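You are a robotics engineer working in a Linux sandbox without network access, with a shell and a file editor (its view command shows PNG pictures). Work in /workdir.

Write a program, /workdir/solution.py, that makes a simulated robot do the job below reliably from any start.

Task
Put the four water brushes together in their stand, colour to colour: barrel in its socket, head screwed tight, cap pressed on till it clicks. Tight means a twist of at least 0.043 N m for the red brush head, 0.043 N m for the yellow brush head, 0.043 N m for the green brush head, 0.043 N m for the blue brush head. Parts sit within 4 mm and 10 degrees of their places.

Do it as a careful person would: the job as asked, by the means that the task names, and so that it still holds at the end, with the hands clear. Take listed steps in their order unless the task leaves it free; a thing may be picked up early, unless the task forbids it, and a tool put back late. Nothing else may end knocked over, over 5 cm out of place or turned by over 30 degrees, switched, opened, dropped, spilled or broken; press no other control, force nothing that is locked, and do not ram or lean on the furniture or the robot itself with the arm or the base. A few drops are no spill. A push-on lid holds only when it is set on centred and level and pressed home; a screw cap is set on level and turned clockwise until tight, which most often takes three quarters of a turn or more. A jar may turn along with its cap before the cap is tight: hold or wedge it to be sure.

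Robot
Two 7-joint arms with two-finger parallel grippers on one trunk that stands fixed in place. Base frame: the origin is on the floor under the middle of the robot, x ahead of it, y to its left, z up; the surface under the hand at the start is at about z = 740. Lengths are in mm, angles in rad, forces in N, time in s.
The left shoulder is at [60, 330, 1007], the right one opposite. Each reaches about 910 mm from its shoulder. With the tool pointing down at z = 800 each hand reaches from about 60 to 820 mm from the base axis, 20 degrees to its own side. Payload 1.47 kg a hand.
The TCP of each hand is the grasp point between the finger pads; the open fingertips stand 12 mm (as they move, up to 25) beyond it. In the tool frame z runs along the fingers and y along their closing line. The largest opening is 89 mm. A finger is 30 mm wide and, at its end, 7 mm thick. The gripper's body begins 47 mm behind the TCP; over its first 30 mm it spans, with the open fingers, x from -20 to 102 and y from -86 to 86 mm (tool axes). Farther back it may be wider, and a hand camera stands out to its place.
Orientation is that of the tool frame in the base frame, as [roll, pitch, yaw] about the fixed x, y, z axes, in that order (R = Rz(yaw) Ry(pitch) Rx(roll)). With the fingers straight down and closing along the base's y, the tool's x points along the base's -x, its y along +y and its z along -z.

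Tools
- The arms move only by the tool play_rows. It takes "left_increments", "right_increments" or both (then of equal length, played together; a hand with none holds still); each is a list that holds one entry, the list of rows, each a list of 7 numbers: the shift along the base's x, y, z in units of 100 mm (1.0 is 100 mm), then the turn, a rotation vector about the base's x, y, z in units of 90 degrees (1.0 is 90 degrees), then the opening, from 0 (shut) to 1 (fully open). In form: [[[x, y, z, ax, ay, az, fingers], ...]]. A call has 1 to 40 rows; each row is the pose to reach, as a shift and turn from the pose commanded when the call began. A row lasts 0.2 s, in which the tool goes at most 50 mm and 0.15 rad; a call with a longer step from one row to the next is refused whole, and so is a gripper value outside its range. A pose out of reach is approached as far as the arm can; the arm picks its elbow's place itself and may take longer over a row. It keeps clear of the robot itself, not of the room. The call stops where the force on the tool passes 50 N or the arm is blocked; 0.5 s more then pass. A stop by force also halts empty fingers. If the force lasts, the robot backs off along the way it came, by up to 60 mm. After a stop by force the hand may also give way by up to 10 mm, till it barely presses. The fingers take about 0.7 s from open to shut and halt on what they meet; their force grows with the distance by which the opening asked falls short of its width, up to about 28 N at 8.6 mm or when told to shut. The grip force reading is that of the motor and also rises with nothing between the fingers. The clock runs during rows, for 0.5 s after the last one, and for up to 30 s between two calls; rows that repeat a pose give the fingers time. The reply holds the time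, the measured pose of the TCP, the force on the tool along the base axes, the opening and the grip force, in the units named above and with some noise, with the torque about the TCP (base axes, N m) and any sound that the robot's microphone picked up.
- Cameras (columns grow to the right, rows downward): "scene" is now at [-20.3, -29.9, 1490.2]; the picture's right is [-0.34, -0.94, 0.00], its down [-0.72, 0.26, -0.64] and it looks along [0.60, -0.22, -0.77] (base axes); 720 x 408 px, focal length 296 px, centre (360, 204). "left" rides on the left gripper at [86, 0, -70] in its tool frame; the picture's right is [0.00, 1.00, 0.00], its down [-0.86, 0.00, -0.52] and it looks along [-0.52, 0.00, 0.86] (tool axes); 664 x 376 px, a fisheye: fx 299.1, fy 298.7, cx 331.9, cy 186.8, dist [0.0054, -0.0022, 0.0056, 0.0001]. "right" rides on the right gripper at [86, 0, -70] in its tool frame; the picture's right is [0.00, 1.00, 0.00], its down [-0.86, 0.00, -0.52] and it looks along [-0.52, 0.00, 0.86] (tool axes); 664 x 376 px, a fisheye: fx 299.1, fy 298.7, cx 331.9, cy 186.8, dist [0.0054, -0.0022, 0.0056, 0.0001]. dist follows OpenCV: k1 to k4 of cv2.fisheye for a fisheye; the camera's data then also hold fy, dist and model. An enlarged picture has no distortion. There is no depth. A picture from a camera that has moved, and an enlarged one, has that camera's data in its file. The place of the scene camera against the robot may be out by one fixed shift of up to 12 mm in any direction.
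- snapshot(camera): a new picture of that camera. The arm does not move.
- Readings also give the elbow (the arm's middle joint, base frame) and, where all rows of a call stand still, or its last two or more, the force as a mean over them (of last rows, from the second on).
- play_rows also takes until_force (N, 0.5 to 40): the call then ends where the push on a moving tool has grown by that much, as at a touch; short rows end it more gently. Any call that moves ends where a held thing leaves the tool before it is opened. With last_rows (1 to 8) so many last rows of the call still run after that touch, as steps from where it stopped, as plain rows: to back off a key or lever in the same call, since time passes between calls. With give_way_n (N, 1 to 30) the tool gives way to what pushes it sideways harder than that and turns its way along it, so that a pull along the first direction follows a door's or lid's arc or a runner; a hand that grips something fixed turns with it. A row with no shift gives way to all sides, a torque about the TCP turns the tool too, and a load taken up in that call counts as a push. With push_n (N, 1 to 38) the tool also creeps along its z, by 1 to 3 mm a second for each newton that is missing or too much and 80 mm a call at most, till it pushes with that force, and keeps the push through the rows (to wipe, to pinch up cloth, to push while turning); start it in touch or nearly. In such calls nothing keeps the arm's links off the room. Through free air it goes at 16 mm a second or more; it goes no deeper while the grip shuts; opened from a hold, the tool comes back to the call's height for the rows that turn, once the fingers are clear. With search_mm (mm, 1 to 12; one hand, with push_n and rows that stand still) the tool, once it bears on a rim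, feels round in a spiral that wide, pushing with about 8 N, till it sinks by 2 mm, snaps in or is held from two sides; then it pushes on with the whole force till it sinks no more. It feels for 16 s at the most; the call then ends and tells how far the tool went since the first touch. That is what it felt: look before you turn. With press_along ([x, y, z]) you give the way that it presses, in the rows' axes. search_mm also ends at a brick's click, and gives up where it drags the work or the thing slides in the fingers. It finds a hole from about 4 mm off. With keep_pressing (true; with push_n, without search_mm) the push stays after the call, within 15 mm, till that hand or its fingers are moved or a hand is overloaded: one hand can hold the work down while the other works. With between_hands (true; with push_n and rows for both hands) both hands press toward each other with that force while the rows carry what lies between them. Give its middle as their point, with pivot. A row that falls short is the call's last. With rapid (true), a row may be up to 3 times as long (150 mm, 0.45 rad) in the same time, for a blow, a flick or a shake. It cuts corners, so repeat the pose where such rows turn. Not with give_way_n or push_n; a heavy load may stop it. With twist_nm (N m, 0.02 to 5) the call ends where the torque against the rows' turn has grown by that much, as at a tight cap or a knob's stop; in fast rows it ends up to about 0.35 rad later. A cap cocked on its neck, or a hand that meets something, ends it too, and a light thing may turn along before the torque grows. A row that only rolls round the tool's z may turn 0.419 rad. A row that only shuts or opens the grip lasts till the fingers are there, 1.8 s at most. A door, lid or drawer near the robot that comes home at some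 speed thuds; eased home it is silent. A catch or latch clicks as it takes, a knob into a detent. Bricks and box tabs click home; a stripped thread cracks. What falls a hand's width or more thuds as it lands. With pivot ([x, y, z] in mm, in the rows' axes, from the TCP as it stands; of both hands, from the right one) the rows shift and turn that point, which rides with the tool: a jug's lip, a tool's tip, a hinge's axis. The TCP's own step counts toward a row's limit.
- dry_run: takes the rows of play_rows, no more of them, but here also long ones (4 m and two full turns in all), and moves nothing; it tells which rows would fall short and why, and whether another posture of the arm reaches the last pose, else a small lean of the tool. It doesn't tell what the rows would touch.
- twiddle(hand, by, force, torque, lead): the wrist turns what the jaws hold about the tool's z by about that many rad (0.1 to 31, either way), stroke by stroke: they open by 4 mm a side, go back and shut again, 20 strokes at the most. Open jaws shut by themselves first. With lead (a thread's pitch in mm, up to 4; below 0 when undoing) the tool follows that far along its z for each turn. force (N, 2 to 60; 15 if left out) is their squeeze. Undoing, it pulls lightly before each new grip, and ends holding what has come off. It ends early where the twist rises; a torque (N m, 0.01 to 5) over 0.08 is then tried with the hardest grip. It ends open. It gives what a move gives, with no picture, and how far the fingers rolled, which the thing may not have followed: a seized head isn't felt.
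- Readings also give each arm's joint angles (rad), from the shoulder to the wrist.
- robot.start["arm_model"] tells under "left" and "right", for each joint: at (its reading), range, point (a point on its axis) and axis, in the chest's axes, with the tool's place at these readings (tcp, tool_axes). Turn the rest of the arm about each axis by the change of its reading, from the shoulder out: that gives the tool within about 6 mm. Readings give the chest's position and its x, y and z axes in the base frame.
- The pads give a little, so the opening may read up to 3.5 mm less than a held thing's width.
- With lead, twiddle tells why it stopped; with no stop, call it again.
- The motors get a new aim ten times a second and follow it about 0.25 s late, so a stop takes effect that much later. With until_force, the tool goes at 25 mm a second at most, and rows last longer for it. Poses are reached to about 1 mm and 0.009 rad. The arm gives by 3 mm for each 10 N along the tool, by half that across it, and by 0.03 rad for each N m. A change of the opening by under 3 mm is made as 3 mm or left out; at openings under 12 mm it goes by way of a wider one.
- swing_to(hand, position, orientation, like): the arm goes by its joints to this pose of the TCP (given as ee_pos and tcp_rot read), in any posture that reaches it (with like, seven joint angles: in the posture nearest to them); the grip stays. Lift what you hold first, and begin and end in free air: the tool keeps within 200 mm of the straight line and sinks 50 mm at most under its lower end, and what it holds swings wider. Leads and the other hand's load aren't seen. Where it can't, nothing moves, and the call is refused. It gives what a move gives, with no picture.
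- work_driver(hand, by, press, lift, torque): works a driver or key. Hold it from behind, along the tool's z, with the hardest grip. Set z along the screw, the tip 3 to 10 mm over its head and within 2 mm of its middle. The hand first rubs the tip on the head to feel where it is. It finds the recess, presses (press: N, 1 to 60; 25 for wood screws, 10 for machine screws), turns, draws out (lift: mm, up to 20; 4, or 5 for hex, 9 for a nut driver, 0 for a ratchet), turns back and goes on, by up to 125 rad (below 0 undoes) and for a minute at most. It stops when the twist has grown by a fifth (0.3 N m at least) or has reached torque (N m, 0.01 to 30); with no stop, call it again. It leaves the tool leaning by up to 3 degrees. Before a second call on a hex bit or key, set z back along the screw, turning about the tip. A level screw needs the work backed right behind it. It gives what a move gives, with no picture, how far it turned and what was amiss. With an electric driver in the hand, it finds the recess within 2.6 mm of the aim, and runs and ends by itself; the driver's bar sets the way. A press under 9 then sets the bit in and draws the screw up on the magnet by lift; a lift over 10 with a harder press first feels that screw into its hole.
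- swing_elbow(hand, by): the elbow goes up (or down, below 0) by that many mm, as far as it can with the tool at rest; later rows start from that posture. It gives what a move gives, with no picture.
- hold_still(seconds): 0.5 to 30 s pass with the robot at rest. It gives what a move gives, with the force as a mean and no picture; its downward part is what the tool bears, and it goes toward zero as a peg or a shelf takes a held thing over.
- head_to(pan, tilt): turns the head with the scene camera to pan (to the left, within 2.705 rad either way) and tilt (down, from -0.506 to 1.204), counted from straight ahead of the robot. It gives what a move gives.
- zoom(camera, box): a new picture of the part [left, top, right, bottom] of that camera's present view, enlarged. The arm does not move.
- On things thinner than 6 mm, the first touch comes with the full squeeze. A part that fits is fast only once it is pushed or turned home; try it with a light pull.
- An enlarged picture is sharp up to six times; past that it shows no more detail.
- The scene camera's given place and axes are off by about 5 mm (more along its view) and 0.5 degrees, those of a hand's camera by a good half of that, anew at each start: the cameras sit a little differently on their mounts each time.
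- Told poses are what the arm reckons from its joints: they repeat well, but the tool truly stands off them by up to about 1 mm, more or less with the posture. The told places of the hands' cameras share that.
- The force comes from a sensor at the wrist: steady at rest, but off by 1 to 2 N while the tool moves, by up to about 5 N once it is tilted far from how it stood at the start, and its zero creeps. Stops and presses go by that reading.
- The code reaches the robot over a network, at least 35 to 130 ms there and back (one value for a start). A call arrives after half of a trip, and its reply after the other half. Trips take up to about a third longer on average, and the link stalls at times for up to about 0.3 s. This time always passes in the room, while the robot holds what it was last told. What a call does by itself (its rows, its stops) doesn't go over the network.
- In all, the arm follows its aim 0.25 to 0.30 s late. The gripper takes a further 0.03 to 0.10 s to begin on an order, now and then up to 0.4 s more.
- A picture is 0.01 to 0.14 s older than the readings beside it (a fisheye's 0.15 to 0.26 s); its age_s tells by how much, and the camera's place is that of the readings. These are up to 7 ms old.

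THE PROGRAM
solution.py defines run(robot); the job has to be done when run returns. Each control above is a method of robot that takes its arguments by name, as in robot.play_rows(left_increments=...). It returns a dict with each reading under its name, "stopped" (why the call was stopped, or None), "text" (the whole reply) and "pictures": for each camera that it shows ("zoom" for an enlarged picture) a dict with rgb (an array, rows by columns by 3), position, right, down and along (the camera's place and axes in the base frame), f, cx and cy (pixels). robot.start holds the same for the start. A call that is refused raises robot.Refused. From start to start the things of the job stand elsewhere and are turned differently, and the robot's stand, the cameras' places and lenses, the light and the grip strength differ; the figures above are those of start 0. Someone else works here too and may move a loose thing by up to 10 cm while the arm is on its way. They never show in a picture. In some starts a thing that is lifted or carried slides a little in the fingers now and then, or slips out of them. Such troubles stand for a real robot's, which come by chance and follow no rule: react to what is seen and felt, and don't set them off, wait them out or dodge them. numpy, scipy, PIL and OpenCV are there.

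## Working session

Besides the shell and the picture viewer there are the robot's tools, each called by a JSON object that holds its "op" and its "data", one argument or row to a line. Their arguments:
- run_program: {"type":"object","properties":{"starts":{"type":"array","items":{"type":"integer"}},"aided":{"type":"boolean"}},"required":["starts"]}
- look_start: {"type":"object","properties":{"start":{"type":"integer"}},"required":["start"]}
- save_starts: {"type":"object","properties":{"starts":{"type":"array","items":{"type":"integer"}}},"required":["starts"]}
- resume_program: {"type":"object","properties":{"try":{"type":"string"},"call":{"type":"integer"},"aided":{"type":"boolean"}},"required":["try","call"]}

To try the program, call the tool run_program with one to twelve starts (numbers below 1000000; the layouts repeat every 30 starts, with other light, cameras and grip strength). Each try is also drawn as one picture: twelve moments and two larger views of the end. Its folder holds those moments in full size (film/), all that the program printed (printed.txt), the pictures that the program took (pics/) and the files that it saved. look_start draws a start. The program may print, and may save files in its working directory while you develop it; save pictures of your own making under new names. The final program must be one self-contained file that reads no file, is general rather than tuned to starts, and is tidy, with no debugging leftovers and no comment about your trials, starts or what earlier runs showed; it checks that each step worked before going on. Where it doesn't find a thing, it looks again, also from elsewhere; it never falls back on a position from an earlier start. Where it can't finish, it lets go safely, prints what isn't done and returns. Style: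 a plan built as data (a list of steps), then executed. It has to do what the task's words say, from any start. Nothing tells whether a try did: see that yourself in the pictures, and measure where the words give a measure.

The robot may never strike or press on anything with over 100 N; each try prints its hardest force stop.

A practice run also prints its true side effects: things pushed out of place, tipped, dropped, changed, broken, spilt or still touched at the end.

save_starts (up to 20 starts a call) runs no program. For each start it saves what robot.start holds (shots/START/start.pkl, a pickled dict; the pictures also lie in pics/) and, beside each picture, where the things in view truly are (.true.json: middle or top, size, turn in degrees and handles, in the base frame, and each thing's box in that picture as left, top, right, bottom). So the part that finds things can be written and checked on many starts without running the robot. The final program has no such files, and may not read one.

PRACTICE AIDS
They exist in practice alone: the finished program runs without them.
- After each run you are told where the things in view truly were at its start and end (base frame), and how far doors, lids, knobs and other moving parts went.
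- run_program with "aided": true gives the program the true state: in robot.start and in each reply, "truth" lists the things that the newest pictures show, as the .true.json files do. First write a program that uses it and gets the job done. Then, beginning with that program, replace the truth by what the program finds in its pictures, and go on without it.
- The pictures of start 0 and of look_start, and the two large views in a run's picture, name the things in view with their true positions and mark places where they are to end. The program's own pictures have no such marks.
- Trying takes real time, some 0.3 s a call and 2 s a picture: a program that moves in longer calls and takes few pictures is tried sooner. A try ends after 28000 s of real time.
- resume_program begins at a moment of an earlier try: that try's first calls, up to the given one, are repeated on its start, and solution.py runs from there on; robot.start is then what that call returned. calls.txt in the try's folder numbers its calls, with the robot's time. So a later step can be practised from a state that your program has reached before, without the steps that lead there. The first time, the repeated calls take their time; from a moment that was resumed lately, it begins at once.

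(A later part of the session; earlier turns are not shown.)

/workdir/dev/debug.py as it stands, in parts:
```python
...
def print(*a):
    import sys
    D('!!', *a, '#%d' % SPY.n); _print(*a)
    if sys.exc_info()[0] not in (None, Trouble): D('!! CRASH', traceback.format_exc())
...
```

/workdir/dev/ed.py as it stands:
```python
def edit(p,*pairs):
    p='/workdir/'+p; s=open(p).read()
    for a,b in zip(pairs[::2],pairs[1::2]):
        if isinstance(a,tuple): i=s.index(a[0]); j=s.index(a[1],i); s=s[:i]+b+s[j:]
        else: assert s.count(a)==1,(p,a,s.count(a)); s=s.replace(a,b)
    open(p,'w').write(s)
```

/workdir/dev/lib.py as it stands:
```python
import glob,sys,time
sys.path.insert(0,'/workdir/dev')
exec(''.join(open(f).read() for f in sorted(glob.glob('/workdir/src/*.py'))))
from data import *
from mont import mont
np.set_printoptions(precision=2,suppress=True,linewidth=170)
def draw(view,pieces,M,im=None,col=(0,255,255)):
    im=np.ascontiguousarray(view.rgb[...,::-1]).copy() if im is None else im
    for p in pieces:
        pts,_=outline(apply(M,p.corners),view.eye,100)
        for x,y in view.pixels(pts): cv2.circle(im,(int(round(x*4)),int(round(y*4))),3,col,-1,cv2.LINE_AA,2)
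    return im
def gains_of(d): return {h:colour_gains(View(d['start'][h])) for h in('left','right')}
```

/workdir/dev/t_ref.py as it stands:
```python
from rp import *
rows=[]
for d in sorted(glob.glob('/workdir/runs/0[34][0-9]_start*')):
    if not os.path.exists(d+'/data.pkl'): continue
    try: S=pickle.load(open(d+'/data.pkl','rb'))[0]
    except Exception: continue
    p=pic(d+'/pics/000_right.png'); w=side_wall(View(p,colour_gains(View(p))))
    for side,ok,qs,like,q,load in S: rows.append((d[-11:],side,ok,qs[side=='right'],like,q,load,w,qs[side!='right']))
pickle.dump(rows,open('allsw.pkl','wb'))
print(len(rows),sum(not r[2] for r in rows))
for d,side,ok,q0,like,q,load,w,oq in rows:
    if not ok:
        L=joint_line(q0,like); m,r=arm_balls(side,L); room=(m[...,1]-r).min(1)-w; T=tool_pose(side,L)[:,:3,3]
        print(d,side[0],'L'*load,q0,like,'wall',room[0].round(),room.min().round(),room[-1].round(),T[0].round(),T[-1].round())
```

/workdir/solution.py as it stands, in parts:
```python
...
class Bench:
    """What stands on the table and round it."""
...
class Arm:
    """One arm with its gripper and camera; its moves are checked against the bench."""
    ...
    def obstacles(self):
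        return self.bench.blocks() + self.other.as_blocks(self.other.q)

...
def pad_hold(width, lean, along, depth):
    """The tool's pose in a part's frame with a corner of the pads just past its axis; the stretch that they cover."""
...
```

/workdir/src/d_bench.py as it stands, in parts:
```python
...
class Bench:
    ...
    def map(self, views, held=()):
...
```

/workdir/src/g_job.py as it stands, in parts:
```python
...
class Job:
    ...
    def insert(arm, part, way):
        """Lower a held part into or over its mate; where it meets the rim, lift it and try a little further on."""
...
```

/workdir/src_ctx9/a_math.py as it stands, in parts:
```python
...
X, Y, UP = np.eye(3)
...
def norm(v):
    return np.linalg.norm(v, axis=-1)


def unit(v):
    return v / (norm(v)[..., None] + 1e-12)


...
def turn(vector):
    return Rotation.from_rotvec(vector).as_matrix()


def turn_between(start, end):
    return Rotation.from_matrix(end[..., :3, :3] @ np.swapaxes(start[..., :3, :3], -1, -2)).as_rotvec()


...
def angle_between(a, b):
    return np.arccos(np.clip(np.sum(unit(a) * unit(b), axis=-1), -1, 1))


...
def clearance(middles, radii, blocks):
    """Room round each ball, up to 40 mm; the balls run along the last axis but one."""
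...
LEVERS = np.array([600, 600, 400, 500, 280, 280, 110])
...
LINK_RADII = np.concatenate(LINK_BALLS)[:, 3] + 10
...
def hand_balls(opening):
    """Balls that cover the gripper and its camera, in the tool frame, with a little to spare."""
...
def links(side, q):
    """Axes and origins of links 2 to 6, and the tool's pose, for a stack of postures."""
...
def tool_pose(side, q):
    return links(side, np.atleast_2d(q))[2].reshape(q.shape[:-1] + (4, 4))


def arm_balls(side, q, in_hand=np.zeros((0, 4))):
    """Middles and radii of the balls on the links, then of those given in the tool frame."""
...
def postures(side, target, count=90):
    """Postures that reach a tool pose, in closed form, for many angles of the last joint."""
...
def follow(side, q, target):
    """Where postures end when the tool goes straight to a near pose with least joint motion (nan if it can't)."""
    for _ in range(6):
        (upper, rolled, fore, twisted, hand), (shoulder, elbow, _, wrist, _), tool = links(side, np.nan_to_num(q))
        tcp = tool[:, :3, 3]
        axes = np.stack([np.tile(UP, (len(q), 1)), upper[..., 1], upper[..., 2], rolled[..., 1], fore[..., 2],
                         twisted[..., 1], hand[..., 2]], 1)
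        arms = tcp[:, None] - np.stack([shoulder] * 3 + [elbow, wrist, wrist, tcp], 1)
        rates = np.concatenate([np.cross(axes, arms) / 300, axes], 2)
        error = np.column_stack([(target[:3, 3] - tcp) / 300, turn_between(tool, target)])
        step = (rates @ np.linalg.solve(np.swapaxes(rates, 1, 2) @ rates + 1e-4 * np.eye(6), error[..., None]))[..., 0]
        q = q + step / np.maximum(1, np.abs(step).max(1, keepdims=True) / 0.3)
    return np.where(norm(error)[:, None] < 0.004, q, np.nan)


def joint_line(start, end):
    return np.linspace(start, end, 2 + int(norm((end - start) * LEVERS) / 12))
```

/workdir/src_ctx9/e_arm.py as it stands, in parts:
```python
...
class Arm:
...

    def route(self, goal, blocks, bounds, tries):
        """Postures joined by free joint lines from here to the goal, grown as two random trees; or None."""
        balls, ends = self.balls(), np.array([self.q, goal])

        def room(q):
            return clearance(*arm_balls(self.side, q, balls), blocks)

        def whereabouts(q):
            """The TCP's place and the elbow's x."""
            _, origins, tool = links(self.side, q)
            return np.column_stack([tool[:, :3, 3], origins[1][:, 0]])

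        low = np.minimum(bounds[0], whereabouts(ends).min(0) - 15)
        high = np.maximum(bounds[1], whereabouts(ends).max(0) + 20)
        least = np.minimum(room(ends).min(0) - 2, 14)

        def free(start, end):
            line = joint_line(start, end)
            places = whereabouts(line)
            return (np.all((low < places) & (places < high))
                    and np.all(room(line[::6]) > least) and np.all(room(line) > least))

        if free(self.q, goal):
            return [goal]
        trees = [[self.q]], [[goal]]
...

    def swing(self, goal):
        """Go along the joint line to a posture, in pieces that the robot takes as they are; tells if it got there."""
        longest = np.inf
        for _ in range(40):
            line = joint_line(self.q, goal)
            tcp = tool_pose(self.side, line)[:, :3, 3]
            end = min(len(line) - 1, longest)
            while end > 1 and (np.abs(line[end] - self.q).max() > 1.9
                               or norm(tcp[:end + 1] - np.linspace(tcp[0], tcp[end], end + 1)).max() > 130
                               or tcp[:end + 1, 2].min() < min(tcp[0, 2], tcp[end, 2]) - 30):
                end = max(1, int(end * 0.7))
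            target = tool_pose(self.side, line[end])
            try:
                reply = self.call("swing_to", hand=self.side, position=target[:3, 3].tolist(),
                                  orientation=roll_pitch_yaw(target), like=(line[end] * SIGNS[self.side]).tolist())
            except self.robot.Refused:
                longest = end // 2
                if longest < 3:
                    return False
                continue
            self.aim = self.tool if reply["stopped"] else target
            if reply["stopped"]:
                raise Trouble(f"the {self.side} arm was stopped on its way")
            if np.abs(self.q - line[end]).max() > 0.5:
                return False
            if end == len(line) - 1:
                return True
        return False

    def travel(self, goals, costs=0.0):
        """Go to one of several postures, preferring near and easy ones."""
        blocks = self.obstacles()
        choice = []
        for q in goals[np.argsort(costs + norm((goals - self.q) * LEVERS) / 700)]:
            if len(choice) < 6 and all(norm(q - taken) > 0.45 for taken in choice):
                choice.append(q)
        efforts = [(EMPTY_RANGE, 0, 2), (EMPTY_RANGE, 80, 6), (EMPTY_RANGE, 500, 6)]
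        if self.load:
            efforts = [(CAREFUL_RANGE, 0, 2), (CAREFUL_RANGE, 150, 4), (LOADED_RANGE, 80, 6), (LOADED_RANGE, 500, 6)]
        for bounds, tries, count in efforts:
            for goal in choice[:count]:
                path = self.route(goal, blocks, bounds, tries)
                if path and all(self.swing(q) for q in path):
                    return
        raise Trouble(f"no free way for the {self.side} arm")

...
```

```bash
cd /workdir/dev; sed -i "s#runs/0\[34\]\[0-9\]_start#runs/04[0-6]_start#" t_ref.py; python3 t_ref.py | tail -78 | cut -c1-190
```

```text
6517 76
042_start31 r L [-2.06 -1.11  1.78  2.13  0.81  0.67  0.79] [-1.06  0.19  1.86  1.99 -0.31  1.41 -0.04] wall 103.0 103.0 118.0 [ 560. -511.  840.] [398. -81. 994.]
042_start32 r L [-2.38 -0.54  2.15  2.19 -0.52  0.75  2.05] [-0.99  0.13  1.51  1.88 -0.87  1.17  2.23] wall 104.0 104.0 120.0 [ 498. -541.  837.] [ 592. -209. 1073.]
042_start33 r L [-0.31  0.55  0.37  2.11  1.54 -0.83 -0.76] [-0.41  0.23  0.67  2.35  0.97  0.52 -1.95] wall 66.0 66.0 96.0 [ 550. -528.  839.] [ 512. -143.  834.]
042_start33 r L [-1.81 -0.58  1.81  2.12  0.62  0.53 -1.22] [-0.74  0.29  1.41  2.34 -0.01  1.09 -2.42] wall 171.0 105.0 105.0 [ 628. -323.  920.] [305. -80. 849.]
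042_start33 r L [-1.29 -0.13  1.62  2.23  0.28  0.8  -1.78] [-0.76  0.28  1.42  2.34  0.    1.09 -2.41] wall 164.0 105.0 105.0 [ 501. -152.  911.] [311. -80. 851.]
042_start34 r  [-0.02 -0.55  1.16  2.93 -2.46  0.48 -1.89] [-0.2  -0.65  1.39  3.   -2.87  0.43 -2.49] wall 251.0 251.0 272.0 [323. -81. 852.] [ 318. -134.  814.]
042_start34 r  [-0.02 -0.55  1.16  2.93 -2.46  0.48 -1.89] [-0.11 -0.6   1.28  2.96 -2.67  0.46 -2.19] wall 251.0 251.0 261.0 [323. -81. 852.] [ 320. -103.  833.]
042_start34 r  [-0.02 -0.55  1.16  2.93 -2.46  0.48 -1.89] [-0.06 -0.57  1.21  2.94 -2.55  0.47 -2.02] wall 251.0 251.0 255.0 [323. -81. 852.] [322. -90. 844.]
042_start34 r  [-0.02 -0.55  1.16  2.93 -2.46  0.48 -1.89] [-0.2  -0.65  1.39  3.   -2.87  0.43 -2.49] wall 251.0 251.0 272.0 [323. -81. 852.] [ 318. -134.  814.]
042_start34 r  [-0.02 -0.55  1.16  2.93 -2.46  0.48 -1.89] [-0.11 -0.6   1.28  2.96 -2.67  0.46 -2.19] wall 251.0 251.0 261.0 [323. -81. 852.] [ 320. -103.  833.]
042_start34 r  [-0.02 -0.55  1.16  2.93 -2.46  0.48 -1.89] [-0.06 -0.57  1.21  2.94 -2.55  0.47 -2.02] wall 251.0 251.0 255.0 [323. -81. 852.] [322. -90. 844.]
042_start34 r  [-0.02 -0.55  1.16  2.93 -2.46  0.48 -1.89] [-0.2  -0.65  1.39  3.   -2.87  0.43 -2.49] wall 251.0 251.0 272.0 [323. -81. 852.] [ 318. -134.  814.]
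042_start34 r  [-0.02 -0.55  1.16  2.93 -2.46  0.48 -1.89] [-0.11 -0.6   1.28  2.96 -2.67  0.46 -2.19] wall 251.0 251.0 261.0 [323. -81. 852.] [ 320. -103.  833.]
042_start34 r  [-0.02 -0.55  1.16  2.93 -2.46  0.48 -1.89] [-0.06 -0.57  1.21  2.94 -2.55  0.47 -2.02] wall 251.0 251.0 255.0 [323. -81. 852.] [322. -90. 844.]
042_start35 r L [-0.16  0.56  0.31  1.84 -2.01  0.24  1.99] [ 0.14  0.63  0.68  1.47 -0.99  1.2   0.4 ] wall 44.0 44.0 150.0 [ 713. -224.  847.] [641. -26. 940.]
042_start37 r L [-0.76  0.01  1.36  1.67 -0.18  1.83 -1.14] [-0.41  0.97  1.9   1.89 -1.06  1.87 -0.66] wall 100.0 71.0 71.0 [ 405. -151. 1089.] [ 381.  -15. 1008.]
042_start39 r L [ 1.96  0.2  -1.6   1.81 -0.05  1.44 -0.39] [ 2.48 -0.39 -1.63  2.01 -0.55  1.11 -1.86] wall 61.0 14.0 14.0 [ 486. -173. 1046.] [451. -22. 958.]
042_start40 r L [-0.83 -0.37  1.14  2.66 -1.99 -0.14  2.4 ] [-0.23 -0.14  0.64  2.17 -0.42  0.8   1.85] wall 161.0 95.0 95.0 [ 410. -180.  839.] [ 546. -176. 1012.]
042_start40 r L [-0.83 -0.37  1.14  2.66 -1.99 -0.14  2.4 ] [-0.53 -0.25  0.89  2.41 -1.2   0.33  2.12] wall 161.0 121.0 121.0 [ 410. -180.  839.] [ 553. -167.  987.]
042_start40 r L [ 2.06  0.34 -1.33  2.51  2.36 -0.16 -1.57] [ 1.51  0.79 -1.53  1.72  1.55  1.22  0.29] wall 104.0 104.0 147.0 [ 430. -178.  839.] [ 629.    2. 1052.]
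042_start40 r L [ 2.06  0.34 -1.33  2.51  2.36 -0.16 -1.57] [ 1.79  0.56 -1.43  2.12  1.95  0.53 -0.64] wall 104.0 104.0 125.0 [ 430. -178.  839.] [611. -48. 992.]
042_start42 r L [ 2.39  0.34 -1.48  2.59  2.37 -0.22 -1.44] [ 2.    0.71 -1.61  2.21  1.8   0.68 -0.06] wall 137.0 137.0 162.0 [ 383. -161.  840.] [562. -27. 980.]
042_start42 r L [ 2.35  0.35 -1.47  2.56  2.49 -0.22 -1.58] [ 2.17  0.39 -1.55  2.32  1.58  0.43  0.04] wall 139.0 139.0 150.0 [ 385. -161.  839.] [498.  -8. 937.]
042_start42 r L [ 2.35  0.35 -1.47  2.56  2.49 -0.22 -1.58] [ 2.3   0.47 -1.67  2.38  1.63  0.47  0.02] wall 139.0 139.0 141.0 [ 385. -161.  839.] [481. -15. 936.]
043_start42 r L [-0.62 -0.35  1.59  2.62  2.41 -0.24 -1.43] [-1.08 -0.71  1.49  2.23  1.82  0.67 -0.06] wall 241.0 233.0 233.0 [ 365. -159.  841.] [551. -16. 991.]
043_start42 r L [-1.84 -0.74  1.71  2.31  1.37  0.64 -0.9 ] [-1.02  0.23  1.67  2.42  0.05  1.09 -2.49] wall 158.0 105.0 105.0 [ 569. -391.  855.] [ 290. -100.  849.]
043_start42 r L [-1.42 -0.27  1.68  2.37  0.71  0.87 -1.7 ] [-1.02  0.23  1.67  2.42  0.05  1.09 -2.49] wall 207.0 105.0 105.0 [ 452. -171.  848.] [ 290. -100.  849.]
043_start45 r L [ 0.37  0.73 -0.26  0.83  0.65  1.61  1.93] [ 0.18  0.87  0.73  1.12 -0.59  1.34  0.05] wall 131.0 131.0 169.0 [ 665.  -60. 1056.] [617.  34. 902.]
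043_start46 r L [ 1.09  0.56 -1.47  1.7   0.28  1.81  0.9 ] [ 1.65 -0.15 -1.42  1.87 -0.33  1.61 -0.54] wall 206.0 133.0 133.0 [ 454. -386. 1015.] [ 467. -322. 1026.]
043_start46 r L [ 0.98  0.64 -1.42  1.5   0.39  1.92  0.97] [ 1.48  0.01 -1.39  1.78 -0.16  1.6  -0.63] wall 231.0 168.0 168.0 [ 492. -353. 1038.] [ 483. -333. 1050.]
043_start46 r L [-2.26 -0.78  2.04  1.83  0.96  0.9  -0.72] [-1.03  0.22  1.46  1.96  0.06  1.14 -1.77] wall 195.0 139.0 139.0 [ 657. -347.  850.] [ 494. -115.  989.]
043_start46 r L [-0.43  0.34 -0.06  2.57 -1.84 -0.89  0.31] [-0.95 -0.3   0.57  2.39 -0.38  0.21  1.03] wall 72.0 72.0 114.0 [ 399. -252.  840.] [ 561. -523. 1064.]
043_start46 r L [-0.61  0.02  0.17  2.48 -1.12 -0.34  0.68] [-0.89 -0.29  0.51  2.39 -0.41  0.2   1.02] wall 81.0 81.0 111.0 [ 577. -418.  949.] [ 562. -522. 1067.]
043_start46 r L [-0.81  0.74  1.73  2.63 -1.66  1.13  2.04] [-1.17 -0.1   1.44  2.35 -0.32  1.34  1.95] wall 112.0 111.0 206.0 [373. -60. 839.] [ 369. -331.  884.]
043_start46 r L [-1.    0.28  1.59  2.49 -0.96  1.2   1.98] [-1.18 -0.14  1.44  2.35 -0.29  1.32  1.94] wall 141.0 141.0 216.0 [ 400. -254.  837.] [ 372. -331.  885.]
043_start50 r L [ 0.5   0.8  -0.5   1.68  0.14  2.01  1.11] [ 0.29  0.72  0.23  2.04 -0.2   2.48  0.42] wall 148.0 136.0 137.0 [ 366. -308.  841.] [ 241. -279.  961.]
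043_start50 r L [-1.69 -0.65  1.6   1.67  0.35  1.81  1.05] [-1.01  0.32  1.65  1.88 -0.51  1.48 -0.79] wall 123.0 23.0 23.0 [ 461. -240. 1020.] [ 478. -170. 1013.]
043_start50 r L [-1.34 -0.19  1.61  1.78 -0.06  1.65  0.11] [-1.01  0.3   1.64  1.88 -0.49  1.48 -0.79] wall 119.0 26.0 26.0 [ 456. -231. 1047.] [ 478. -172. 1013.]
043_start52 r L [-2.21 -1.36  1.52  1.56  1.1   1.98  2.49] [-1.61  0.18  2.29  2.53 -0.52  1.1   2.61] wall 144.0 110.0 110.0 [ 540. -317.  856.] [ 340. -190.  849.]
043_start52 l L [ 0.38  0.55 -1.47  2.48 -1.78 -0.93  1.06] [ 0.3   0.44 -1.14  1.87 -0.59  0.42 -0.46] wall 578.0 515.0 515.0 [374. 120. 840.] [ 521. -143. 1049.]
043_start52 l L [ 0.38  0.55 -1.47  2.48 -1.78 -0.93  1.06] [ 0.34  0.49 -1.31  2.18 -1.2  -0.26  0.32] wall 578.0 556.0 556.0 [374. 120. 840.] [501. -78. 942.]
043_start54 r L [-1.86 -0.71  1.76  1.43  0.35  1.89  1.25] [-1.1   0.23  1.82  1.75 -0.5   1.7  -0.45] wall 118.0 57.0 57.0 [ 499. -209. 1036.] [ 455. -172. 1082.]
044_start38 r L [ 0.4   0.2   0.25  2.3  -1.71  0.04  1.99] [ 0.22  0.37  0.03  1.73 -0.41  0.86  1.72] wall 178.0 144.0 144.0 [432.  40. 857.] [ 670. -228.  936.]
044_start49 r L [-0.23  0.27  0.93  2.55  1.09 -0.45 -0.06] [0.13 0.28 0.17 2.01 0.59 0.73 1.02] wall 48.0 39.0 39.0 [ 498. -131.  839.] [ 575. -105.  887.]
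044_start49 r L [-0.23  0.27  0.93  2.55  1.09 -0.45 -0.06] [-0.05  0.28  0.55  2.28  0.84  0.14  0.48] wall 48.0 42.0 42.0 [ 498. -131.  839.] [554. -80. 852.]
044_start57 r L [-0.93 -0.33  1.79  2.54  2.32 -0.22 -1.41] [-1.24 -0.12  2.08  2.38  1.53  0.25 -0.55] wall 185.0 155.0 155.0 [ 403. -159.  841.] [424.  37. 890.]
044_start57 r L [-0.93 -0.34  1.78  2.54  2.35 -0.21 -1.46] [-1.56 -0.9   1.61  2.16  1.74  0.9   0.24] wall 185.0 138.0 138.0 [ 405. -160.  840.] [ 621. -166.  916.]
044_start57 r L [-0.95 -0.32  1.8   2.53  2.35 -0.22 -1.47] [-1.21 -0.54  1.69  2.2   1.67  0.55 -0.08] wall 183.0 165.0 165.0 [ 405. -160.  840.] [550. -13. 950.]
044_start57 r L [ 0.02  0.99  0.2   1.21  1.14  0.48 -1.52] [ 0.55  0.68  0.21  1.8   1.8  -0.6  -0.88] wall 69.0 69.0 201.0 [ 838. -158.  840.] [599. -94. 808.]
044_start58 r L [-1.7  -0.17  1.91  2.29  0.06  0.73  0.77] [-0.86  0.3   1.6   2.19 -0.82  0.94 -0.74] wall 118.0 53.0 53.0 [ 510. -247.  870.] [481. -73. 932.]
044_start61 r L [-2.07 -1.09  1.8   2.13  0.78  0.65  0.81] [-1.07  0.2   1.86  1.99 -0.32  1.4  -0.03] wall 109.0 109.0 124.0 [ 560. -513.  839.] [400. -81. 995.]
044_start62 r L [-2.12 -0.37  1.78  2.14  0.83  1.54  1.81] [-1.27  0.39  1.55  1.9  -0.58  1.66  0.72] wall 84.0 25.0 25.0 [ 451. -298.  905.] [ 468. -362.  985.]
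044_start63 r L [-1.81 -0.04  2.37  2.45  2.51 -0.35 -2.  ] [-1.08 -0.45  1.71  2.42  0.99 -0.13 -1.5 ] wall 161.0 161.0 229.0 [ 417. -221.  839.] [ 555. -105.  967.]
044_start63 r L [-1.07 -0.45  1.7   2.42  0.97 -0.12 -1.48] [-0.91  0.51  1.75  2.08 -0.11  0.88 -1.19] wall 229.0 71.0 71.0 [ 556. -105.  968.] [ 408.   43. 1013.]
044_start63 r L [-1.57 -0.3   2.13  2.4   2.21 -0.13 -1.59] [-1.7  -0.66  1.73  1.81  1.38  1.15  0.19] wall 191.0 181.0 181.0 [ 489. -205.  839.] [ 621.  -50. 1000.]
044_start63 r L [-1.57 -0.3   2.13  2.4   2.21 -0.13 -1.59] [-1.63 -0.48  1.93  2.11  1.79  0.51 -0.7 ] wall 191.0 186.0 186.0 [ 489. -205.  839.] [627. -98. 943.]
044_start63 r L [-1.82 -0.06  2.35  2.42  2.6  -0.36 -2.12] [-1.84 -0.61  1.99  1.86  2.01  0.62 -0.74] wall 161.0 161.0 169.0 [ 418. -223.  840.] [ 711.  -92. 1009.]
044_start63 r L [-1.82 -0.06  2.35  2.42  2.6  -0.36 -2.12] [-1.83 -0.33  2.17  2.15  2.31  0.12 -1.45] wall 161.0 161.0 170.0 [ 418. -223.  840.] [ 614. -182.  918.]
044_start63 r L [-0.96 -0.29  1.57  2.58  2.37 -0.1  -1.71] [-1.6  -1.02  1.6   1.92  1.7   0.93 -0.43] wall 225.0 189.0 189.0 [ 430. -222.  839.] [666. -90. 966.]
044_start64 r L [-1.72 -0.41  1.74  2.02 -0.11  1.53 -0.05] [-1.34  0.67  1.75  1.99 -0.57  1.52 -0.55] wall 224.0 20.0 20.0 [ 422. -369.  953.] [ 471. -284.  970.]
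046_start67 r L [-1.19  0.13  1.33  2.09  0.07  1.43 -0.84] [-0.9  -0.1   1.53  2.16 -0.52  1.56 -1.12] wall 31.0 31.0 130.0 [ 419. -255.  932.] [ 400. -241.  966.]
046_start67 r L [-0.91 -0.08  1.54  2.16 -0.53  1.57 -1.11] [-0.4   0.98  1.9   1.88 -1.07  1.88 -0.66] wall 127.0 75.0 75.0 [ 399. -241.  966.] [ 383.  -14. 1008.]
046_start69 r L [ 0.5   0.09  0.44  2.44  2.27 -0.51 -1.46] [ 0.8   0.26  0.35  2.27  1.33 -0.17 -0.71] wall 103.0 103.0 137.0 [ 375. -134.  840.] [378. 123. 869.]
046_start69 r L [ 0.84  0.26  0.31  2.25  1.4  -0.16 -0.77] [ 0.66  0.25 -0.13  1.82  0.66  0.86  0.75] wall 138.0 92.0 92.0 [377. 123. 869.] [534.  48. 981.]
046_start69 r L [ 0.84  0.26  0.31  2.25  1.4  -0.16 -0.77] [ 0.75  0.25  0.1   2.04  1.04  0.34 -0.03] wall 138.0 129.0 129.0 [377. 123. 869.] [463. 143. 934.]
046_start70 r L [-1.1  -0.32  1.84  2.51  2.31 -0.16 -1.53] [-1.36 -0.89  1.37  2.04  1.55  1.3   0.22] wall 175.0 156.0 156.0 [ 432. -179.  839.] [ 557.  -38. 1009.]
046_start70 r L [-1.1  -0.32  1.84  2.51  2.31 -0.16 -1.53] [-1.23 -0.6   1.6   2.27  1.93  0.57 -0.65] wall 175.0 166.0 166.0 [ 432. -179.  839.] [574. -82. 950.]
046_start70 r L [-0.93 -0.34  1.7   2.56  2.38 -0.16 -1.57] [-1.41 -0.49  1.8   2.01  1.63  0.68 -0.22] wall 187.0 152.0 152.0 [ 413. -182.  838.] [ 589.   20. 1005.]
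046_start71 r L [ 1.48  0.72 -1.63  2.41 -2.02 -0.83  2.24] [ 1.47  0.52 -1.18  2.04 -1.09  0.15  0.37] wall 99.0 99.0 100.0 [ 419. -259.  838.] [ 656. -106.  965.]
046_start71 r L [ 1.46  0.6  -1.39  2.21 -1.63 -0.33  1.38] [ 1.46  0.51 -1.18  2.04 -1.16  0.14  0.45] wall 101.0 101.0 101.0 [ 581. -175.  884.] [ 656. -106.  966.]
046_start72 r L [-1.19 -0.31  1.96  2.47  2.31 -0.21 -1.5 ] [-1.32 -0.6   1.65  2.15  1.71  0.72 -0.17] wall 224.0 214.0 214.0 [ 432. -162.  839.] [581. -38. 968.]
046_start73 r L [ 1.31  0.5  -1.34  1.89  0.17  1.6   0.87] [ 1.9  -0.11 -1.43  2.24 -0.26  1.25 -0.85] wall 162.0 61.0 61.0 [ 446. -314.  947.] [ 403. -204.  896.]
046_start76 r L [ 1.75  0.19 -1.52  2.07 -0.16  1.39 -0.95] [ 1.98 -0.69 -1.35  2.11 -0.77  1.22 -2.36] wall 226.0 52.0 52.0 [ 447. -291.  952.] [ 493. -159.  962.]
046_start76 r L [ 1.75  0.19 -1.52  2.07 -0.16  1.39 -0.95] [ 1.86 -0.25 -1.44  2.09 -0.47  1.3  -1.66] wall 226.0 120.0 120.0 [ 447. -291.  952.] [ 471. -235.  950.]
046_start76 r L [-0.4   0.34 -0.1   2.57 -1.83 -0.91  0.29] [-0.72 -0.07  0.61  2.37 -0.22  0.3   1.64] wall 68.0 68.0 163.0 [ 398. -251.  839.] [ 586. -389.  952.]
046_start76 r L [-0.54  0.14  0.24  2.48 -1.03 -0.32  0.95] [-0.7  -0.07  0.59  2.38 -0.25  0.28  1.62] wall 103.0 103.0 160.0 [ 581. -356.  896.] [ 588. -390.  951.]
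```

```bash
cd /workdir/dev; cat > t_sig.py <<'E'
from rp import *
rows=pickle.load(open('allsw.pkl','rb'))
def sig(side,q):
    (upper, rolled, fore, twisted, hand), (shoulder, elbow, _, wrist, _), tool = links(side, q)
    tcp = tool[:, :3, 3]
    axes = np.stack([np.tile(UP, (len(q), 1)), upper[..., 1], upper[..., 2], rolled[..., 1], fore[..., 2], twisted[..., 1], hand[..., 2]], 1)
    arms = tcp[:, None] - np.stack([shoulder] * 3 + [elbow, wrist, wrist, tcp], 1)
    return np.linalg.svd(np.concatenate([np.cross(axes, arms) / 1000, axes], 2),compute_uv=False)[:,-1]
if __name__=='__main__':
  O=[]
  for d,side,ok,q0,like,q,load,w,oq in rows:
    L=joint_line(q0,like); s=sig(side,L); M=tool_pose(side,L)
    tilt=np.arccos(M[:,2,2]); 
    # straight turn vs joint line
    sp=turn_between(M[0],M[-1]); R=turn(np.outer(np.linspace(0,1,len(L)),sp))@M[0,:3,:3]
    up=M[:,2,:3]; lean=angle_between(up,up[0]).max(); lean_end=angle_between(up[-1],up[0])
    O.append((ok,load,s.min(),s[0],s[-1],lean,lean_end,q0[1]*like[1]<0,q0[5]*like[5]<0))
  O=np.array(O,float); pickle.dump(O,open('O.pkl','wb'))
  for ld in 0,1:
    A=O[O[:,1]==ld]; print('load',ld,len(A))
    e=[0,.005,.01,.02,.03,.04,.05,.06,.08,.1,1]
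    print(' sigma',[(a,int(((A[:,2]>=a)&(A[:,2]<b)).sum()),int(((A[:,2]>=a)&(A[:,2]<b)&(A[:,0]==0)).sum())) for a,b in zip(e,e[1:])])
    e=[0,.02,.05,.1,.2,.3,.5,.8,4]; x=A[:,5]-A[:,6]
    print(' extra lean',[(a,int(((x>=a)&(x<b)).sum()),int(((x>=a)&(x<b)&(A[:,0]==0)).sum())) for a,b in zip(e,e[1:])])
    x=A[:,5]; e=[0,.1,.2,.3,.5,.8,1.2,4]
    print(' lean',[(a,int(((x>=a)&(x<b)).sum()),int(((x>=a)&(x<b)&(A[:,0]==0)).sum())) for a,b in zip(e,e[1:])])
    for j in 7,8: print(' cross',j,int(A[:,j].sum()),int((A[:,j]*(A[:,0]==0)).sum()))
E
python3 t_sig.py
```

```text
load 0 4335
 sigma [(0, 13, 0), (0.005, 14, 0), (0.01, 17, 0), (0.02, 36, 0), (0.03, 54, 0), (0.04, 66, 0), (0.05, 70, 0), (0.06, 208, 9), (0.08, 335, 0), (0.1, 3522, 0)]
 extra lean [(0, 3637, 9), (0.02, 261, 0), (0.05, 287, 0), (0.1, 104, 0), (0.2, 32, 0), (0.3, 13, 0), (0.5, 1, 0), (0.8, 0, 0)]
 lean [(0, 749, 0), (0.1, 431, 0), (0.2, 682, 3), (0.3, 993, 3), (0.5, 1100, 0), (0.8, 320, 3), (1.2, 60, 0)]
 cross 7 1373 0
 cross 8 61 0
load 1 2182
 sigma [(0, 8, 4), (0.005, 16, 8), (0.01, 42, 16), (0.02, 26, 5), (0.03, 35, 6), (0.04, 41, 5), (0.05, 67, 9), (0.06, 144, 11), (0.08, 239, 1), (0.1, 1564, 2)]
 extra lean [(0, 2091, 57), (0.02, 53, 7), (0.05, 22, 1), (0.1, 12, 0), (0.2, 4, 2), (0.3, 0, 0), (0.5, 0, 0), (0.8, 0, 0)]
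 lean [(0, 164, 1), (0.1, 244, 2), (0.2, 269, 9), (0.3, 536, 13), (0.5, 584, 21), (0.8, 348, 20), (1.2, 37, 1)]
 cross 7 216 29
 cross 8 70 34/workdir/dev/t_sig.py:13: RuntimeWarning: invalid value encountered in arccos
  tilt=np.arccos(M[:,2,2]);
```

```bash
cd /workdir/dev; cat > t_l.py <<'E'
from rp import *
from t_sig import sig
np.set_printoptions(precision=3)
C=[('right',[-1.353,-0.066,1.817,2.267,-0.089,0.698,0.553],[-0.42,0.42,1.35,2.07,-0.88,1.79,-1.32],[-1.272,0.211,1.754,2.285,-0.209,0.805,0.188])]
for d,side,ok,q0,like,q,load,w,oq in pickle.load(open('allsw.pkl','rb')):
    if ok and norm((tool_pose(side,q)-tool_pose(side,like))[:3,3])>15 or ok and norm(turn_between(tool_pose(side,q),tool_pose(side,like)))>0.1: C.append((side,q0,like,q,d,load))
for side,a,like,b,*x in C:
    a,like,b=map(np.array,(a,like,b)); L=np.linspace(a,like,200); M=tool_pose(side,L); B=tool_pose(side,b)
    i=np.argmin(norm(M[:,:3,3]-B[:3,3])+50*norm(turn_between(M,B[None])))
    f=i/199; sp=turn_between(M[0],M[-1]); S=turn(sp*f)@M[0,:3,:3]
    print(x,'f',round(f,2),'sig',sig(side,L).min().round(3),'dq',b-L[i],'dp',(B-M[i])[:3,3].round(1))
    print('   up in tool: start',M[0,2,:3],'end',M[-1,2,:3],'line',M[i,2,:3],'actual',B[2,:3],'lerp',unit(M[0,2,:3]*(1-f)+f*M[-1,2,:3]),'slerp',S[2])
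E
python3 t_l.py
```

```text
[] f 0.16 sig 0.024 dq [-0.069  0.199  0.012  0.05   0.007 -0.069 -0.064] dp [-0.  -1.  -0.6]
   up in tool: start [ 0.199  0.031 -0.98 ] end [-0.489 -0.572 -0.659] line [ 0.063  0.146 -0.987] actual [ 0.097 -0.062 -0.993] lerp [ 0.094 -0.07  -0.993] slerp [-0.001  0.106 -0.994]
['042_start34', False] f 0.0 sig 0.039 dq [ 0.     0.     0.     0.    -0.002  0.     0.   ] dp [0.2 0.2 0.3]
   up in tool: start [ 0.711 -0.377 -0.593] end [ 0.76   0.275 -0.589] line [ 0.711 -0.377 -0.593] actual [ 0.712 -0.377 -0.592] lerp [ 0.711 -0.377 -0.593] slerp [ 0.711 -0.377 -0.593]
['042_start43', True] f 0.41 sig 0.15 dq [ 0.043  0.014 -0.029 -0.037 -0.038  0.03   0.073] dp [ 2.6  0.9 -0.1]
   up in tool: start [ 0.429 -0.394 -0.813] end [ 0.423  0.    -0.906] line [ 0.473 -0.188 -0.861] actual [ 0.433 -0.232 -0.871] lerp [ 0.435 -0.236 -0.869] slerp [ 0.476 -0.232 -0.849]
['043_start45', True] f 0.69 sig 0.123 dq [ 0.056 -0.058  0.001  0.049 -0.043 -0.136  0.006] dp [0.1 0.3 0.8]
   up in tool: start [ 0.106 -0.642 -0.759] end [-0.381 -0.256 -0.888] line [-0.322 -0.414 -0.852] actual [-0.233 -0.407 -0.883] lerp [-0.243 -0.391 -0.888] slerp [-0.285 -0.433 -0.855]
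['043_start45', True] f 0.21 sig 0.162 dq [ 0.009 -0.027  0.031  0.032 -0.074 -0.042  0.049] dp [ 0.6  0.3 -0.2]
   up in tool: start [-0.291 -0.064 -0.955] end [ 0.134 -0.093 -0.987] line [-0.211 -0.162 -0.964] actual [-0.204 -0.076 -0.976] lerp [-0.204 -0.071 -0.976] slerp [-0.231 -0.163 -0.959]
['043_start54', True] f 0.23 sig 0.119 dq [ 0.018 -0.011  0.011 -0.04  -0.156 -0.109  0.118] dp [ 0.8  1.  -0. ]
   up in tool: start [ 0.771  0.002 -0.637] end [ 0.21  -0.69  -0.692] line [ 0.754 -0.219 -0.62 ] actual [ 0.699 -0.164 -0.696] lerp [ 0.694 -0.166 -0.7  ] slerp [ 0.707 -0.193 -0.68 ]
['044_start56', True] f 0.45 sig 0.124 dq [ 0.066  0.014 -0.034 -0.035 -0.253 -0.025  0.228] dp [ 0.1  0.2 -0.2]
   up in tool: start [ 0.577 -0.002 -0.817] end [ 0.102 -0.543 -0.834] line [ 0.482 -0.354 -0.802] actual [ 0.395 -0.258 -0.882] lerp [ 0.388 -0.264 -0.883] slerp [ 0.427 -0.301 -0.852]
['045_start59', True] f 0.75 sig 0.132 dq [-0.069 -0.024  0.038  0.06   0.037 -0.079 -0.05 ] dp [ 0.7 -0.1  0.1]
   up in tool: start [ 0.107 -0.104 -0.989] end [ 0.423  0.    -0.906] line [ 0.341 -0.097 -0.935] actual [ 0.344 -0.025 -0.939] lerp [ 0.349 -0.026 -0.937] slerp [ 0.36  -0.057 -0.931]
```

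```bash
cd /workdir/dev; python3 - <<'E'
from ed import edit
import os; os.chdir('/workdir')
edit('src/a_math.py', 'error = np.column_stack([(target[:3, 3] - tcp) / 300, turn_between(tool, target)])', 'error = np.column_stack([(target[..., :3, 3] - tcp) / 300, turn_between(tool, target)])')
E
cat > t_l2.py <<'E'
from rp import *
from t_sig import sig
np.set_printoptions(precision=3)
def steadied(side,line):
    tools=tool_pose(side,line); ups=unit(np.linspace(tools[0,2,:3],tools[-1,2,:3],len(line)))
    tools[:,:3,:3]=tools[:,:3,:3]@turn(np.cross(ups,tools[:,2,:3]))
    return follow(side,line,tools)
if __name__=='__main__':
  rows=pickle.load(open('allsw.pkl','rb'))
  C=[('right',[-1.353,-0.066,1.817,2.267,-0.089,0.698,0.553],[-0.42,0.42,1.35,2.07,-0.88,1.79,-1.32],[-1.272,0.211,1.754,2.285,-0.209,0.805,0.188])]
  for d,side,ok,q0,like,q,load,w,oq in rows:
    if ok and load and (norm((tool_pose(side,q)-tool_pose(side,like))[:3,3])>15 or norm(turn_between(tool_pose(side,q),tool_pose(side,like)))>0.1): C.append((side,q0,like,q,d,load))
  for side,a,like,b,*x in C:
    a,like,b=map(np.array,(a,like,b)); L=np.linspace(a,like,200); S=steadied(side,L)
    i=np.nanargmin(norm(S-b)); print(x,'line',norm(L-b).min().round(3),'model',b-S[i],'nan',np.isnan(S[:,0]).mean())
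  O=[]
  for d,side,ok,q0,like,q,load,w,oq in rows:
    if load:
        L=joint_line(q0,like); S=steadied(side,L); h=hand_balls(20)
        dv=norm(arm_balls(side,S,h)[0]-arm_balls(side,L,h)[0]); n=len(LINK_RADII)
        O.append((ok,np.nan_to_num(dv[:,:n].max(),nan=999),np.nan_to_num(dv[:,n:].max(),nan=999),np.nan_to_num(np.abs(S-L).max(),nan=9),np.nan_to_num(norm((S-L)*LEVERS).max(),nan=9999)))
  O=np.array(O)
  for j,e in (1,[0,10,15,20,30,40,60,100,998,1e4]),(2,[0,10,15,20,30,40,60,100,998,1e4]),(3,[0,.05,.1,.15,.2,.3,.5,8,10]),(4,[0,20,30,40,60,80,120,200,9998,1e5]):
    print([(a,int(((O[:,j]>=a)&(O[:,j]<b)).sum()),int(((O[:,j]>=a)&(O[:,j]<b)&(O[:,0]==0)).sum())) for a,b in zip(e,e[1:])])
E
python3 t_l2.py
```

```text
[] line 0.235 model [-0.043 -0.041  0.034  0.004  0.065 -0.003 -0.089] nan 0.0
['042_start43', True] line 0.066 model [ 0.005 -0.006 -0.012  0.005  0.01  -0.011  0.   ] nan 0.0
['043_start45', True] line 0.171 model [-0.017 -0.014  0.018  0.002 -0.007 -0.01   0.019] nan 0.0
['043_start45', True] line 0.108 model [-0.018  0.003  0.015 -0.005  0.001  0.004 -0.009] nan 0.0
['043_start54', True] line 0.186 model [-0.002 -0.014  0.007 -0.003 -0.002 -0.012  0.002] nan 0.0
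['044_start56', True] line 0.21 model [-0.004 -0.002  0.007 -0.001 -0.003 -0.002  0.002] nan 0.0
['045_start59', True] line 0.126 model [-0.004 -0.003  0.002  0.004 -0.001 -0.005 -0.   ] nan 0.0
[(0, 577, 0), (10, 246, 0), (15, 182, 1), (20, 305, 1), (30, 245, 0), (40, 394, 8), (60, 169, 13), (100, 23, 6), (998, 41, 38)]
[(0, 1061, 10), (10, 325, 9), (15, 237, 3), (20, 370, 3), (30, 115, 4), (40, 30, 0), (60, 3, 0), (100, 0, 0), (998, 41, 38)]
[(0, 657, 1), (0.05, 462, 0), (0.1, 344, 0), (0.15, 271, 0), (0.2, 237, 0), (0.3, 138, 16), (0.5, 32, 12), (8, 41, 38)]
[(0, 428, 0), (20, 212, 0), (30, 170, 1), (40, 294, 0), (60, 241, 0), (80, 362, 0), (120, 293, 4), (200, 141, 24), (9998, 41, 38)]
```

```bash
cd /workdir && cp -r src src_ctx10 && python3 - <<'E'
import sys; sys.path.insert(0,'dev')
from ed import edit
edit('src/a_math.py', '''    return np.linspace(start, end, 2 + int(norm((end - start) * LEVERS) / 12))
''', '''    return np.linspace(start, end, 2 + int(norm((end - start) * LEVERS) / 12))


def steadied(side, line):
    """The way that a loaded arm swings for a joint line: the TCP keeps to it, but the tool tilts at an even rate."""
    tools = tool_pose(side, line)
    ups = unit(np.linspace(tools[0, 2, :3], tools[-1, 2, :3], len(line)))
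    tools[:, :3, :3] = tools[:, :3, :3] @ turn(np.cross(ups, tools[:, 2, :3]))
    return follow(side, line, tools)
''')
edit('src/e_arm.py',
'''    def route(self, goal, blocks, bounds, tries):
        """Postures joined by free joint lines from here to the goal, grown as two random trees; or None."""
        balls, ends = self.balls(), np.array([self.q, goal])

        def room(q):
            return clearance(*arm_balls(self.side, q, balls), blocks)

''', '''    def room(self, q, blocks):
        """The room round each ball of the arm, the hand and its load, for a stack of postures."""
        return clearance(*arm_balls(self.side, q, self.balls()), blocks)

    def route(self, goal, blocks, least, bounds, tries):
        """Postures joined by joint lines with at least some room, from here to the goal; or None.

        They are grown as two random trees.
        """
        ends = np.array([self.q, goal])

''',
'''        least = np.minimum(room(ends).min(0) - 2, 14)

''', '''
''',
'''                    and np.all(room(line[::6]) > least) and np.all(room(line) > least))''',
'''                    and np.all(self.room(line[::6], blocks) > least) and np.all(self.room(line, blocks) > least))''',
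('''    def swing(self, goal):''', '''            target = tool_pose(self.side, line[end])'''),
'''    def one_swing(self, line, blocks, least):
        """Whether the robot takes a joint line in one swing, with no detour and with at least some room."""
        tcp = tool_pose(self.side, line)[:, :3, 3]
        way = steadied(self.side, line) if self.load else line
        return (np.abs(line[-1] - line[0]).max() < 1.9 and np.abs(way - line).max() < 0.25
                and norm(tcp - np.linspace(tcp[0], tcp[-1], len(tcp))).max() < 130
                and tcp[:, 2].min() > tcp[[0, -1], 2].min() - 30 and np.all(self.room(way, blocks) > least))

    def swing(self, goal, blocks, least):
        """Go along the joint line to a posture, piece by piece while there is room; tells whether it got there."""
        longest = np.inf
        for _ in range(40):
            line = joint_line(self.q, goal)
            if np.any(self.room(line, blocks) < least):
                return False
            end = min(len(line) - 1, longest)
            while end > 1 and not self.one_swing(line[:end + 1], blocks, least):
                end = max(1, int(end * 0.7))
''',
'''                path = self.route(goal, blocks, bounds, tries)
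                if path and all(self.swing(q) for q in path):''',
'''                least = np.minimum(self.room(np.array([self.q, goal]), blocks).min(0) - 2, 14)
                path = self.route(goal, blocks, least, bounds, tries)
                if path and all(self.swing(q, blocks, np.minimum(least - 1, 6)) for q in path):''')
E
sed -n 108,215p src/e_arm.py; cat dev/ed.py
```

```text
        """Postures for the first pose from which the tool can go straight through the others, and their costs."""
        first = q = postures(self.side, poses[0]) if q is None else q
        cost = self.strain(q, blocks)
        for target in poses[1:]:
            able = np.isfinite(cost)
            if not able.any():
                break
            first, before = first[able], q[able]
            q = follow(self.side, before, target)
            cost = np.maximum(cost[able], self.strain(q, blocks)) + np.nan_to_num(norm(q - before)) ** 2 / 2
        able = np.isfinite(cost)
        return first[able], cost[able]

    def room(self, q, blocks):
        """The room round each ball of the arm, the hand and its load, for a stack of postures."""
        return clearance(*arm_balls(self.side, q, self.balls()), blocks)

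    def route(self, goal, blocks, least, bounds, tries):
        """Postures joined by joint lines with at least some room, from here to the goal; or None.

        They are grown as two random trees.
        """
        ends = np.array([self.q, goal])

        def whereabouts(q):
            """The TCP's place and the elbow's x."""
            _, origins, tool = links(self.side, q)
            return np.column_stack([tool[:, :3, 3], origins[1][:, 0]])

        low = np.minimum(bounds[0], whereabouts(ends).min(0) - 15)
        high = np.maximum(bounds[1], whereabouts(ends).max(0) + 20)

        def free(start, end):
            line = joint_line(start, end)
            places = whereabouts(line)
            return (np.all((low < places) & (places < high))
                    and np.all(self.room(line[::6], blocks) > least) and np.all(self.room(line, blocks) > least))

        if free(self.q, goal):
            return [goal]
        trees = [[self.q]], [[goal]]
        for attempt in range(tries):
            wish = self.q + (goal - self.q) * self.random.uniform(-0.1, 1.1)
            wish += self.random.normal(0, 0.25 + attempt / tries, 7)
            grown, facing = trees[attempt % 2], trees[1 - attempt % 2]
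            branch = min(grown, key=lambda path: norm((path[-1] - wish) * LEVERS))
            wish = branch[-1] + (wish - branch[-1]) * min(1, 0.8 / norm(wish - branch[-1]))
            if joint_room(wish) < 0.16 or not free(branch[-1], wish):
                continue
            grown.append(branch + [wish])
            for partner in sorted(facing, key=lambda path: norm((path[-1] - wish) * LEVERS))[:2]:
                if free(wish, partner[-1]):
                    path = (grown[-1] + partner[::-1])[::-1 if attempt % 2 else 1]
                    short, at = [], 0
                    while at < len(path) - 1:
                        at = next(i for i in range(len(path) - 1, at, -1) if i == at + 1 or free(path[at], path[i]))
                        short.append(path[at])
                    return short
        return None

    # Moves

    def one_swing(self, line, blocks, least):
        """Whether the robot takes a joint line in one swing, with no detour and with at least some room."""
        tcp = tool_pose(self.side, line)[:, :3, 3]
        way = steadied(self.side, line) if self.load else line
        return (np.abs(line[-1] - line[0]).max() < 1.9 and np.abs(way - line).max() < 0.25
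                and norm(tcp - np.linspace(tcp[0], tcp[-1], len(tcp))).max() < 130
                and tcp[:, 2].min() > tcp[[0, -1], 2].min() - 30 and np.all(self.room(way, blocks) > least))

    def swing(self, goal, blocks, least):
        """Go along the joint line to a posture, piece by piece while there is room; tells whether it got there."""
        longest = np.inf
        for _ in range(40):
            line = joint_line(self.q, goal)
            if np.any(self.room(line, blocks) < least):
                return False
            end = min(len(line) - 1, longest)
            while end > 1 and not self.one_swing(line[:end + 1], blocks, least):
                end = max(1, int(end * 0.7))
            target = tool_pose(self.side, line[end])
            try:
                reply = self.call("swing_to", hand=self.side, position=target[:3, 3].tolist(),
                                  orientation=roll_pitch_yaw(target), like=(line[end] * SIGNS[self.side]).tolist())
            except self.robot.Refused:
                longest = end // 2
                if longest < 3:
                    return False
                continue
            self.aim = self.tool if reply["stopped"] else target
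            if reply["stopped"]:
                raise Trouble(f"the {self.side} arm was stopped on its way")
            if np.abs(self.q - line[end]).max() > 0.5:
                return False
            if end == len(line) - 1:
                return True
        return False

    def travel(self, goals, costs=0.0):
        """Go to one of several postures, preferring near and easy ones."""
        blocks = self.obstacles()
        choice = []
        for q in goals[np.argsort(costs + norm((goals - self.q) * LEVERS) / 700)]:
            if len(choice) < 6 and all(norm(q - taken) > 0.45 for taken in choice):
                choice.append(q)
        efforts = [(EMPTY_RANGE, 0, 2), (EMPTY_RANGE, 80, 6), (EMPTY_RANGE, 500, 6)]
        if self.load:
            efforts = [(CAREFUL_RANGE, 0, 2), (CAREFUL_RANGE, 150, 4), (LOADED_RANGE, 80, 6), (LOADED_RANGE, 500, 6)]
def edit(p,*pairs):
    p='/workdir/'+p; s=open(p).read()
    for a,b in zip(pairs[::2],pairs[1::2]):
        if isinstance(a,tuple): i=s.index(a[0]); j=s.index(a[1],i); s=s[:i]+b+s[j:]
        else: assert s.count(a)==1,(p,a,s.count(a)); s=s.replace(a,b)
    open(p,'w').write(s)
```

```bash
cd /workdir && cat src/*.py > solution.py && cat >> solution.py <<'E'

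def run(robot):
    np.set_printoptions(precision=2, suppress=True)
    b = Bench(-494); b.unseen = []
    arm, left = Arm(robot, "right", b, 1), Arm(robot, "left", b, 1); arm.other = left
    arm.load = b.parts["red", "barrel"]; arm.grip = inv(pad_hold(arm.load.width, 35, 82, 6)[0])
    a = arm.q; like = np.array([-0.42,0.42,1.35,2.07,-0.88,1.79,-1.32]); blocks = arm.obstacles()
    call = arm.call
    def spy(c, **k):
        try: r = call(c, **k)
        except robot.Refused: print("refused"); raise
        print(round(r["time"],1), arm.q, np.abs(arm.q - k["like"]).max().round(2), r["stopped"], "leant" in r["text"]); return r
    arm.call = spy
    for goal in like, a, like:
        print(arm.swing(goal, blocks, 6))
E
```

```text
(no output)
```

{"op": "resume_program", "data": {
  "try": "050_start109",
  "call": 40
}}

```text
start 109: the program ran to its end; ended at 98 s after 14 calls; force stops 0; side effects: red barrel is still touched; picture: runs/058_start109/film.png
truly, at the start (base frame, mm): brush stand middle [518.0, 53.0, 760.0], turned -73.0 degrees; red brush barrel middle [524.0, -343.0, 764.0], turned -84.0 degrees; yellow brush barrel middle [514.0, -240.0, 764.0], turned -84.0 degrees; green brush barrel middle [529.0, -395.0, 764.0], turned -84.0 degrees; blue brush barrel middle [519.0, -291.0, 764.0], turned -84.0 degrees; red brush head middle [774.0, -127.0, 748.0], turned -44.0 degrees; red brush cap middle [697.0, -115.0, 756.0], turned 140.0 degrees; yellow brush head middle [648.0, -14.0, 755.0], turned -105.0 degrees; yellow brush cap middle [774.0, 81.0, 748.0], turned -137.0 degrees; green brush head middle [568.0, -113.0, 746.0], turned -140.0 degrees; green brush cap middle [631.0, -142.0, 747.0], turned -16.0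 degrees; blue brush head middle [684.0, 77.0, 755.0], turned -117.0 degrees; blue brush cap middle [716.0, -207.0, 756.0], turned -168.0 degrees; barrel board middle [520.0, -317.0, 748.0], turned -84.0 degrees; stamp frame middle [605.0, 323.0, 774.0], turned -90.0 degrees; peg board middle [675.0, -90.0, 749.0], turned -83.0 degrees
truly, at the end (base frame, mm): brush stand middle [518.0, 53.0, 760.0], turned -73.0 degrees; red brush barrel middle [401.0, -206.0, 902.0], turned -135.0 degrees; yellow brush barrel middle [514.0, -240.0, 764.0], turned -84.0 degrees; green brush barrel middle [529.0, -395.0, 764.0], turned -84.0 degrees; blue brush barrel middle [519.0, -291.0, 764.0], turned -84.0 degrees; red brush head middle [774.0, -127.0, 748.0], turned -44.0 degrees; red brush cap middle [697.0, -115.0, 756.0], turned 140.0 degrees; yellow brush head middle [648.0, -14.0, 755.0], turned -105.0 degrees; yellow brush cap middle [774.0, 81.0, 748.0], turned -137.0 degrees; green brush head middle [568.0, -113.0, 746.0], turned -140.0 degrees; green brush cap middle [631.0, -142.0, 747.0], turned -16.0 degrees; blue brush head middle [684.0, 77.0, 755.0], turned -117.0 degrees; blue brush cap middle [716.0, -207.0, 756.0], turned -168.0 degrees; barrel board middle [520.0, -317.0, 748.0], turned -84.0 degrees; peg board middle [675.0, -90.0, 749.0], turned -83.0 degrees
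83.1 [-0.98  0.11  1.61  2.2  -0.36  1.07 -0.05] 0.06 None False
84.8 [-0.59  0.33  1.43  2.11 -0.72  1.57 -0.93] 0.01 None False
86.0 [-0.4   0.39  1.32  2.07 -0.86  1.77 -1.34] 0.03 None False
True
87.8 [-0.87  0.15  1.56  2.17 -0.47  1.24 -0.45] 0.02 None False
89.3 [-0.99  0.    1.53  2.24 -0.2   0.87  0.23] 0.2 None False
90.4 [-1.29 -0.09  1.75  2.27 -0.04  0.69  0.52] 0.06 None False
True
refused
91.5 [-1.21 -0.01  1.74  2.24 -0.17  0.86  0.23] 0.05 None False
92.6 [-1.03  0.09  1.64  2.21 -0.32  1.03 -0.03] 0.04 None False
93.7 [-0.9   0.16  1.57  2.18 -0.44  1.19 -0.31] 0.01 None False
94.7 [-0.76  0.21  1.5   2.15 -0.55  1.35 -0.62] 0.02 None False
95.8 [-0.62  0.27  1.43  2.13 -0.66  1.5  -0.9 ] 0.03 None False
96.9 [-0.5   0.34  1.37  2.1  -0.78  1.66 -1.16] 0.02 None False
98.0 [-0.4   0.39  1.32  2.07 -0.86  1.77 -1.34] 0.03 None False
True
```

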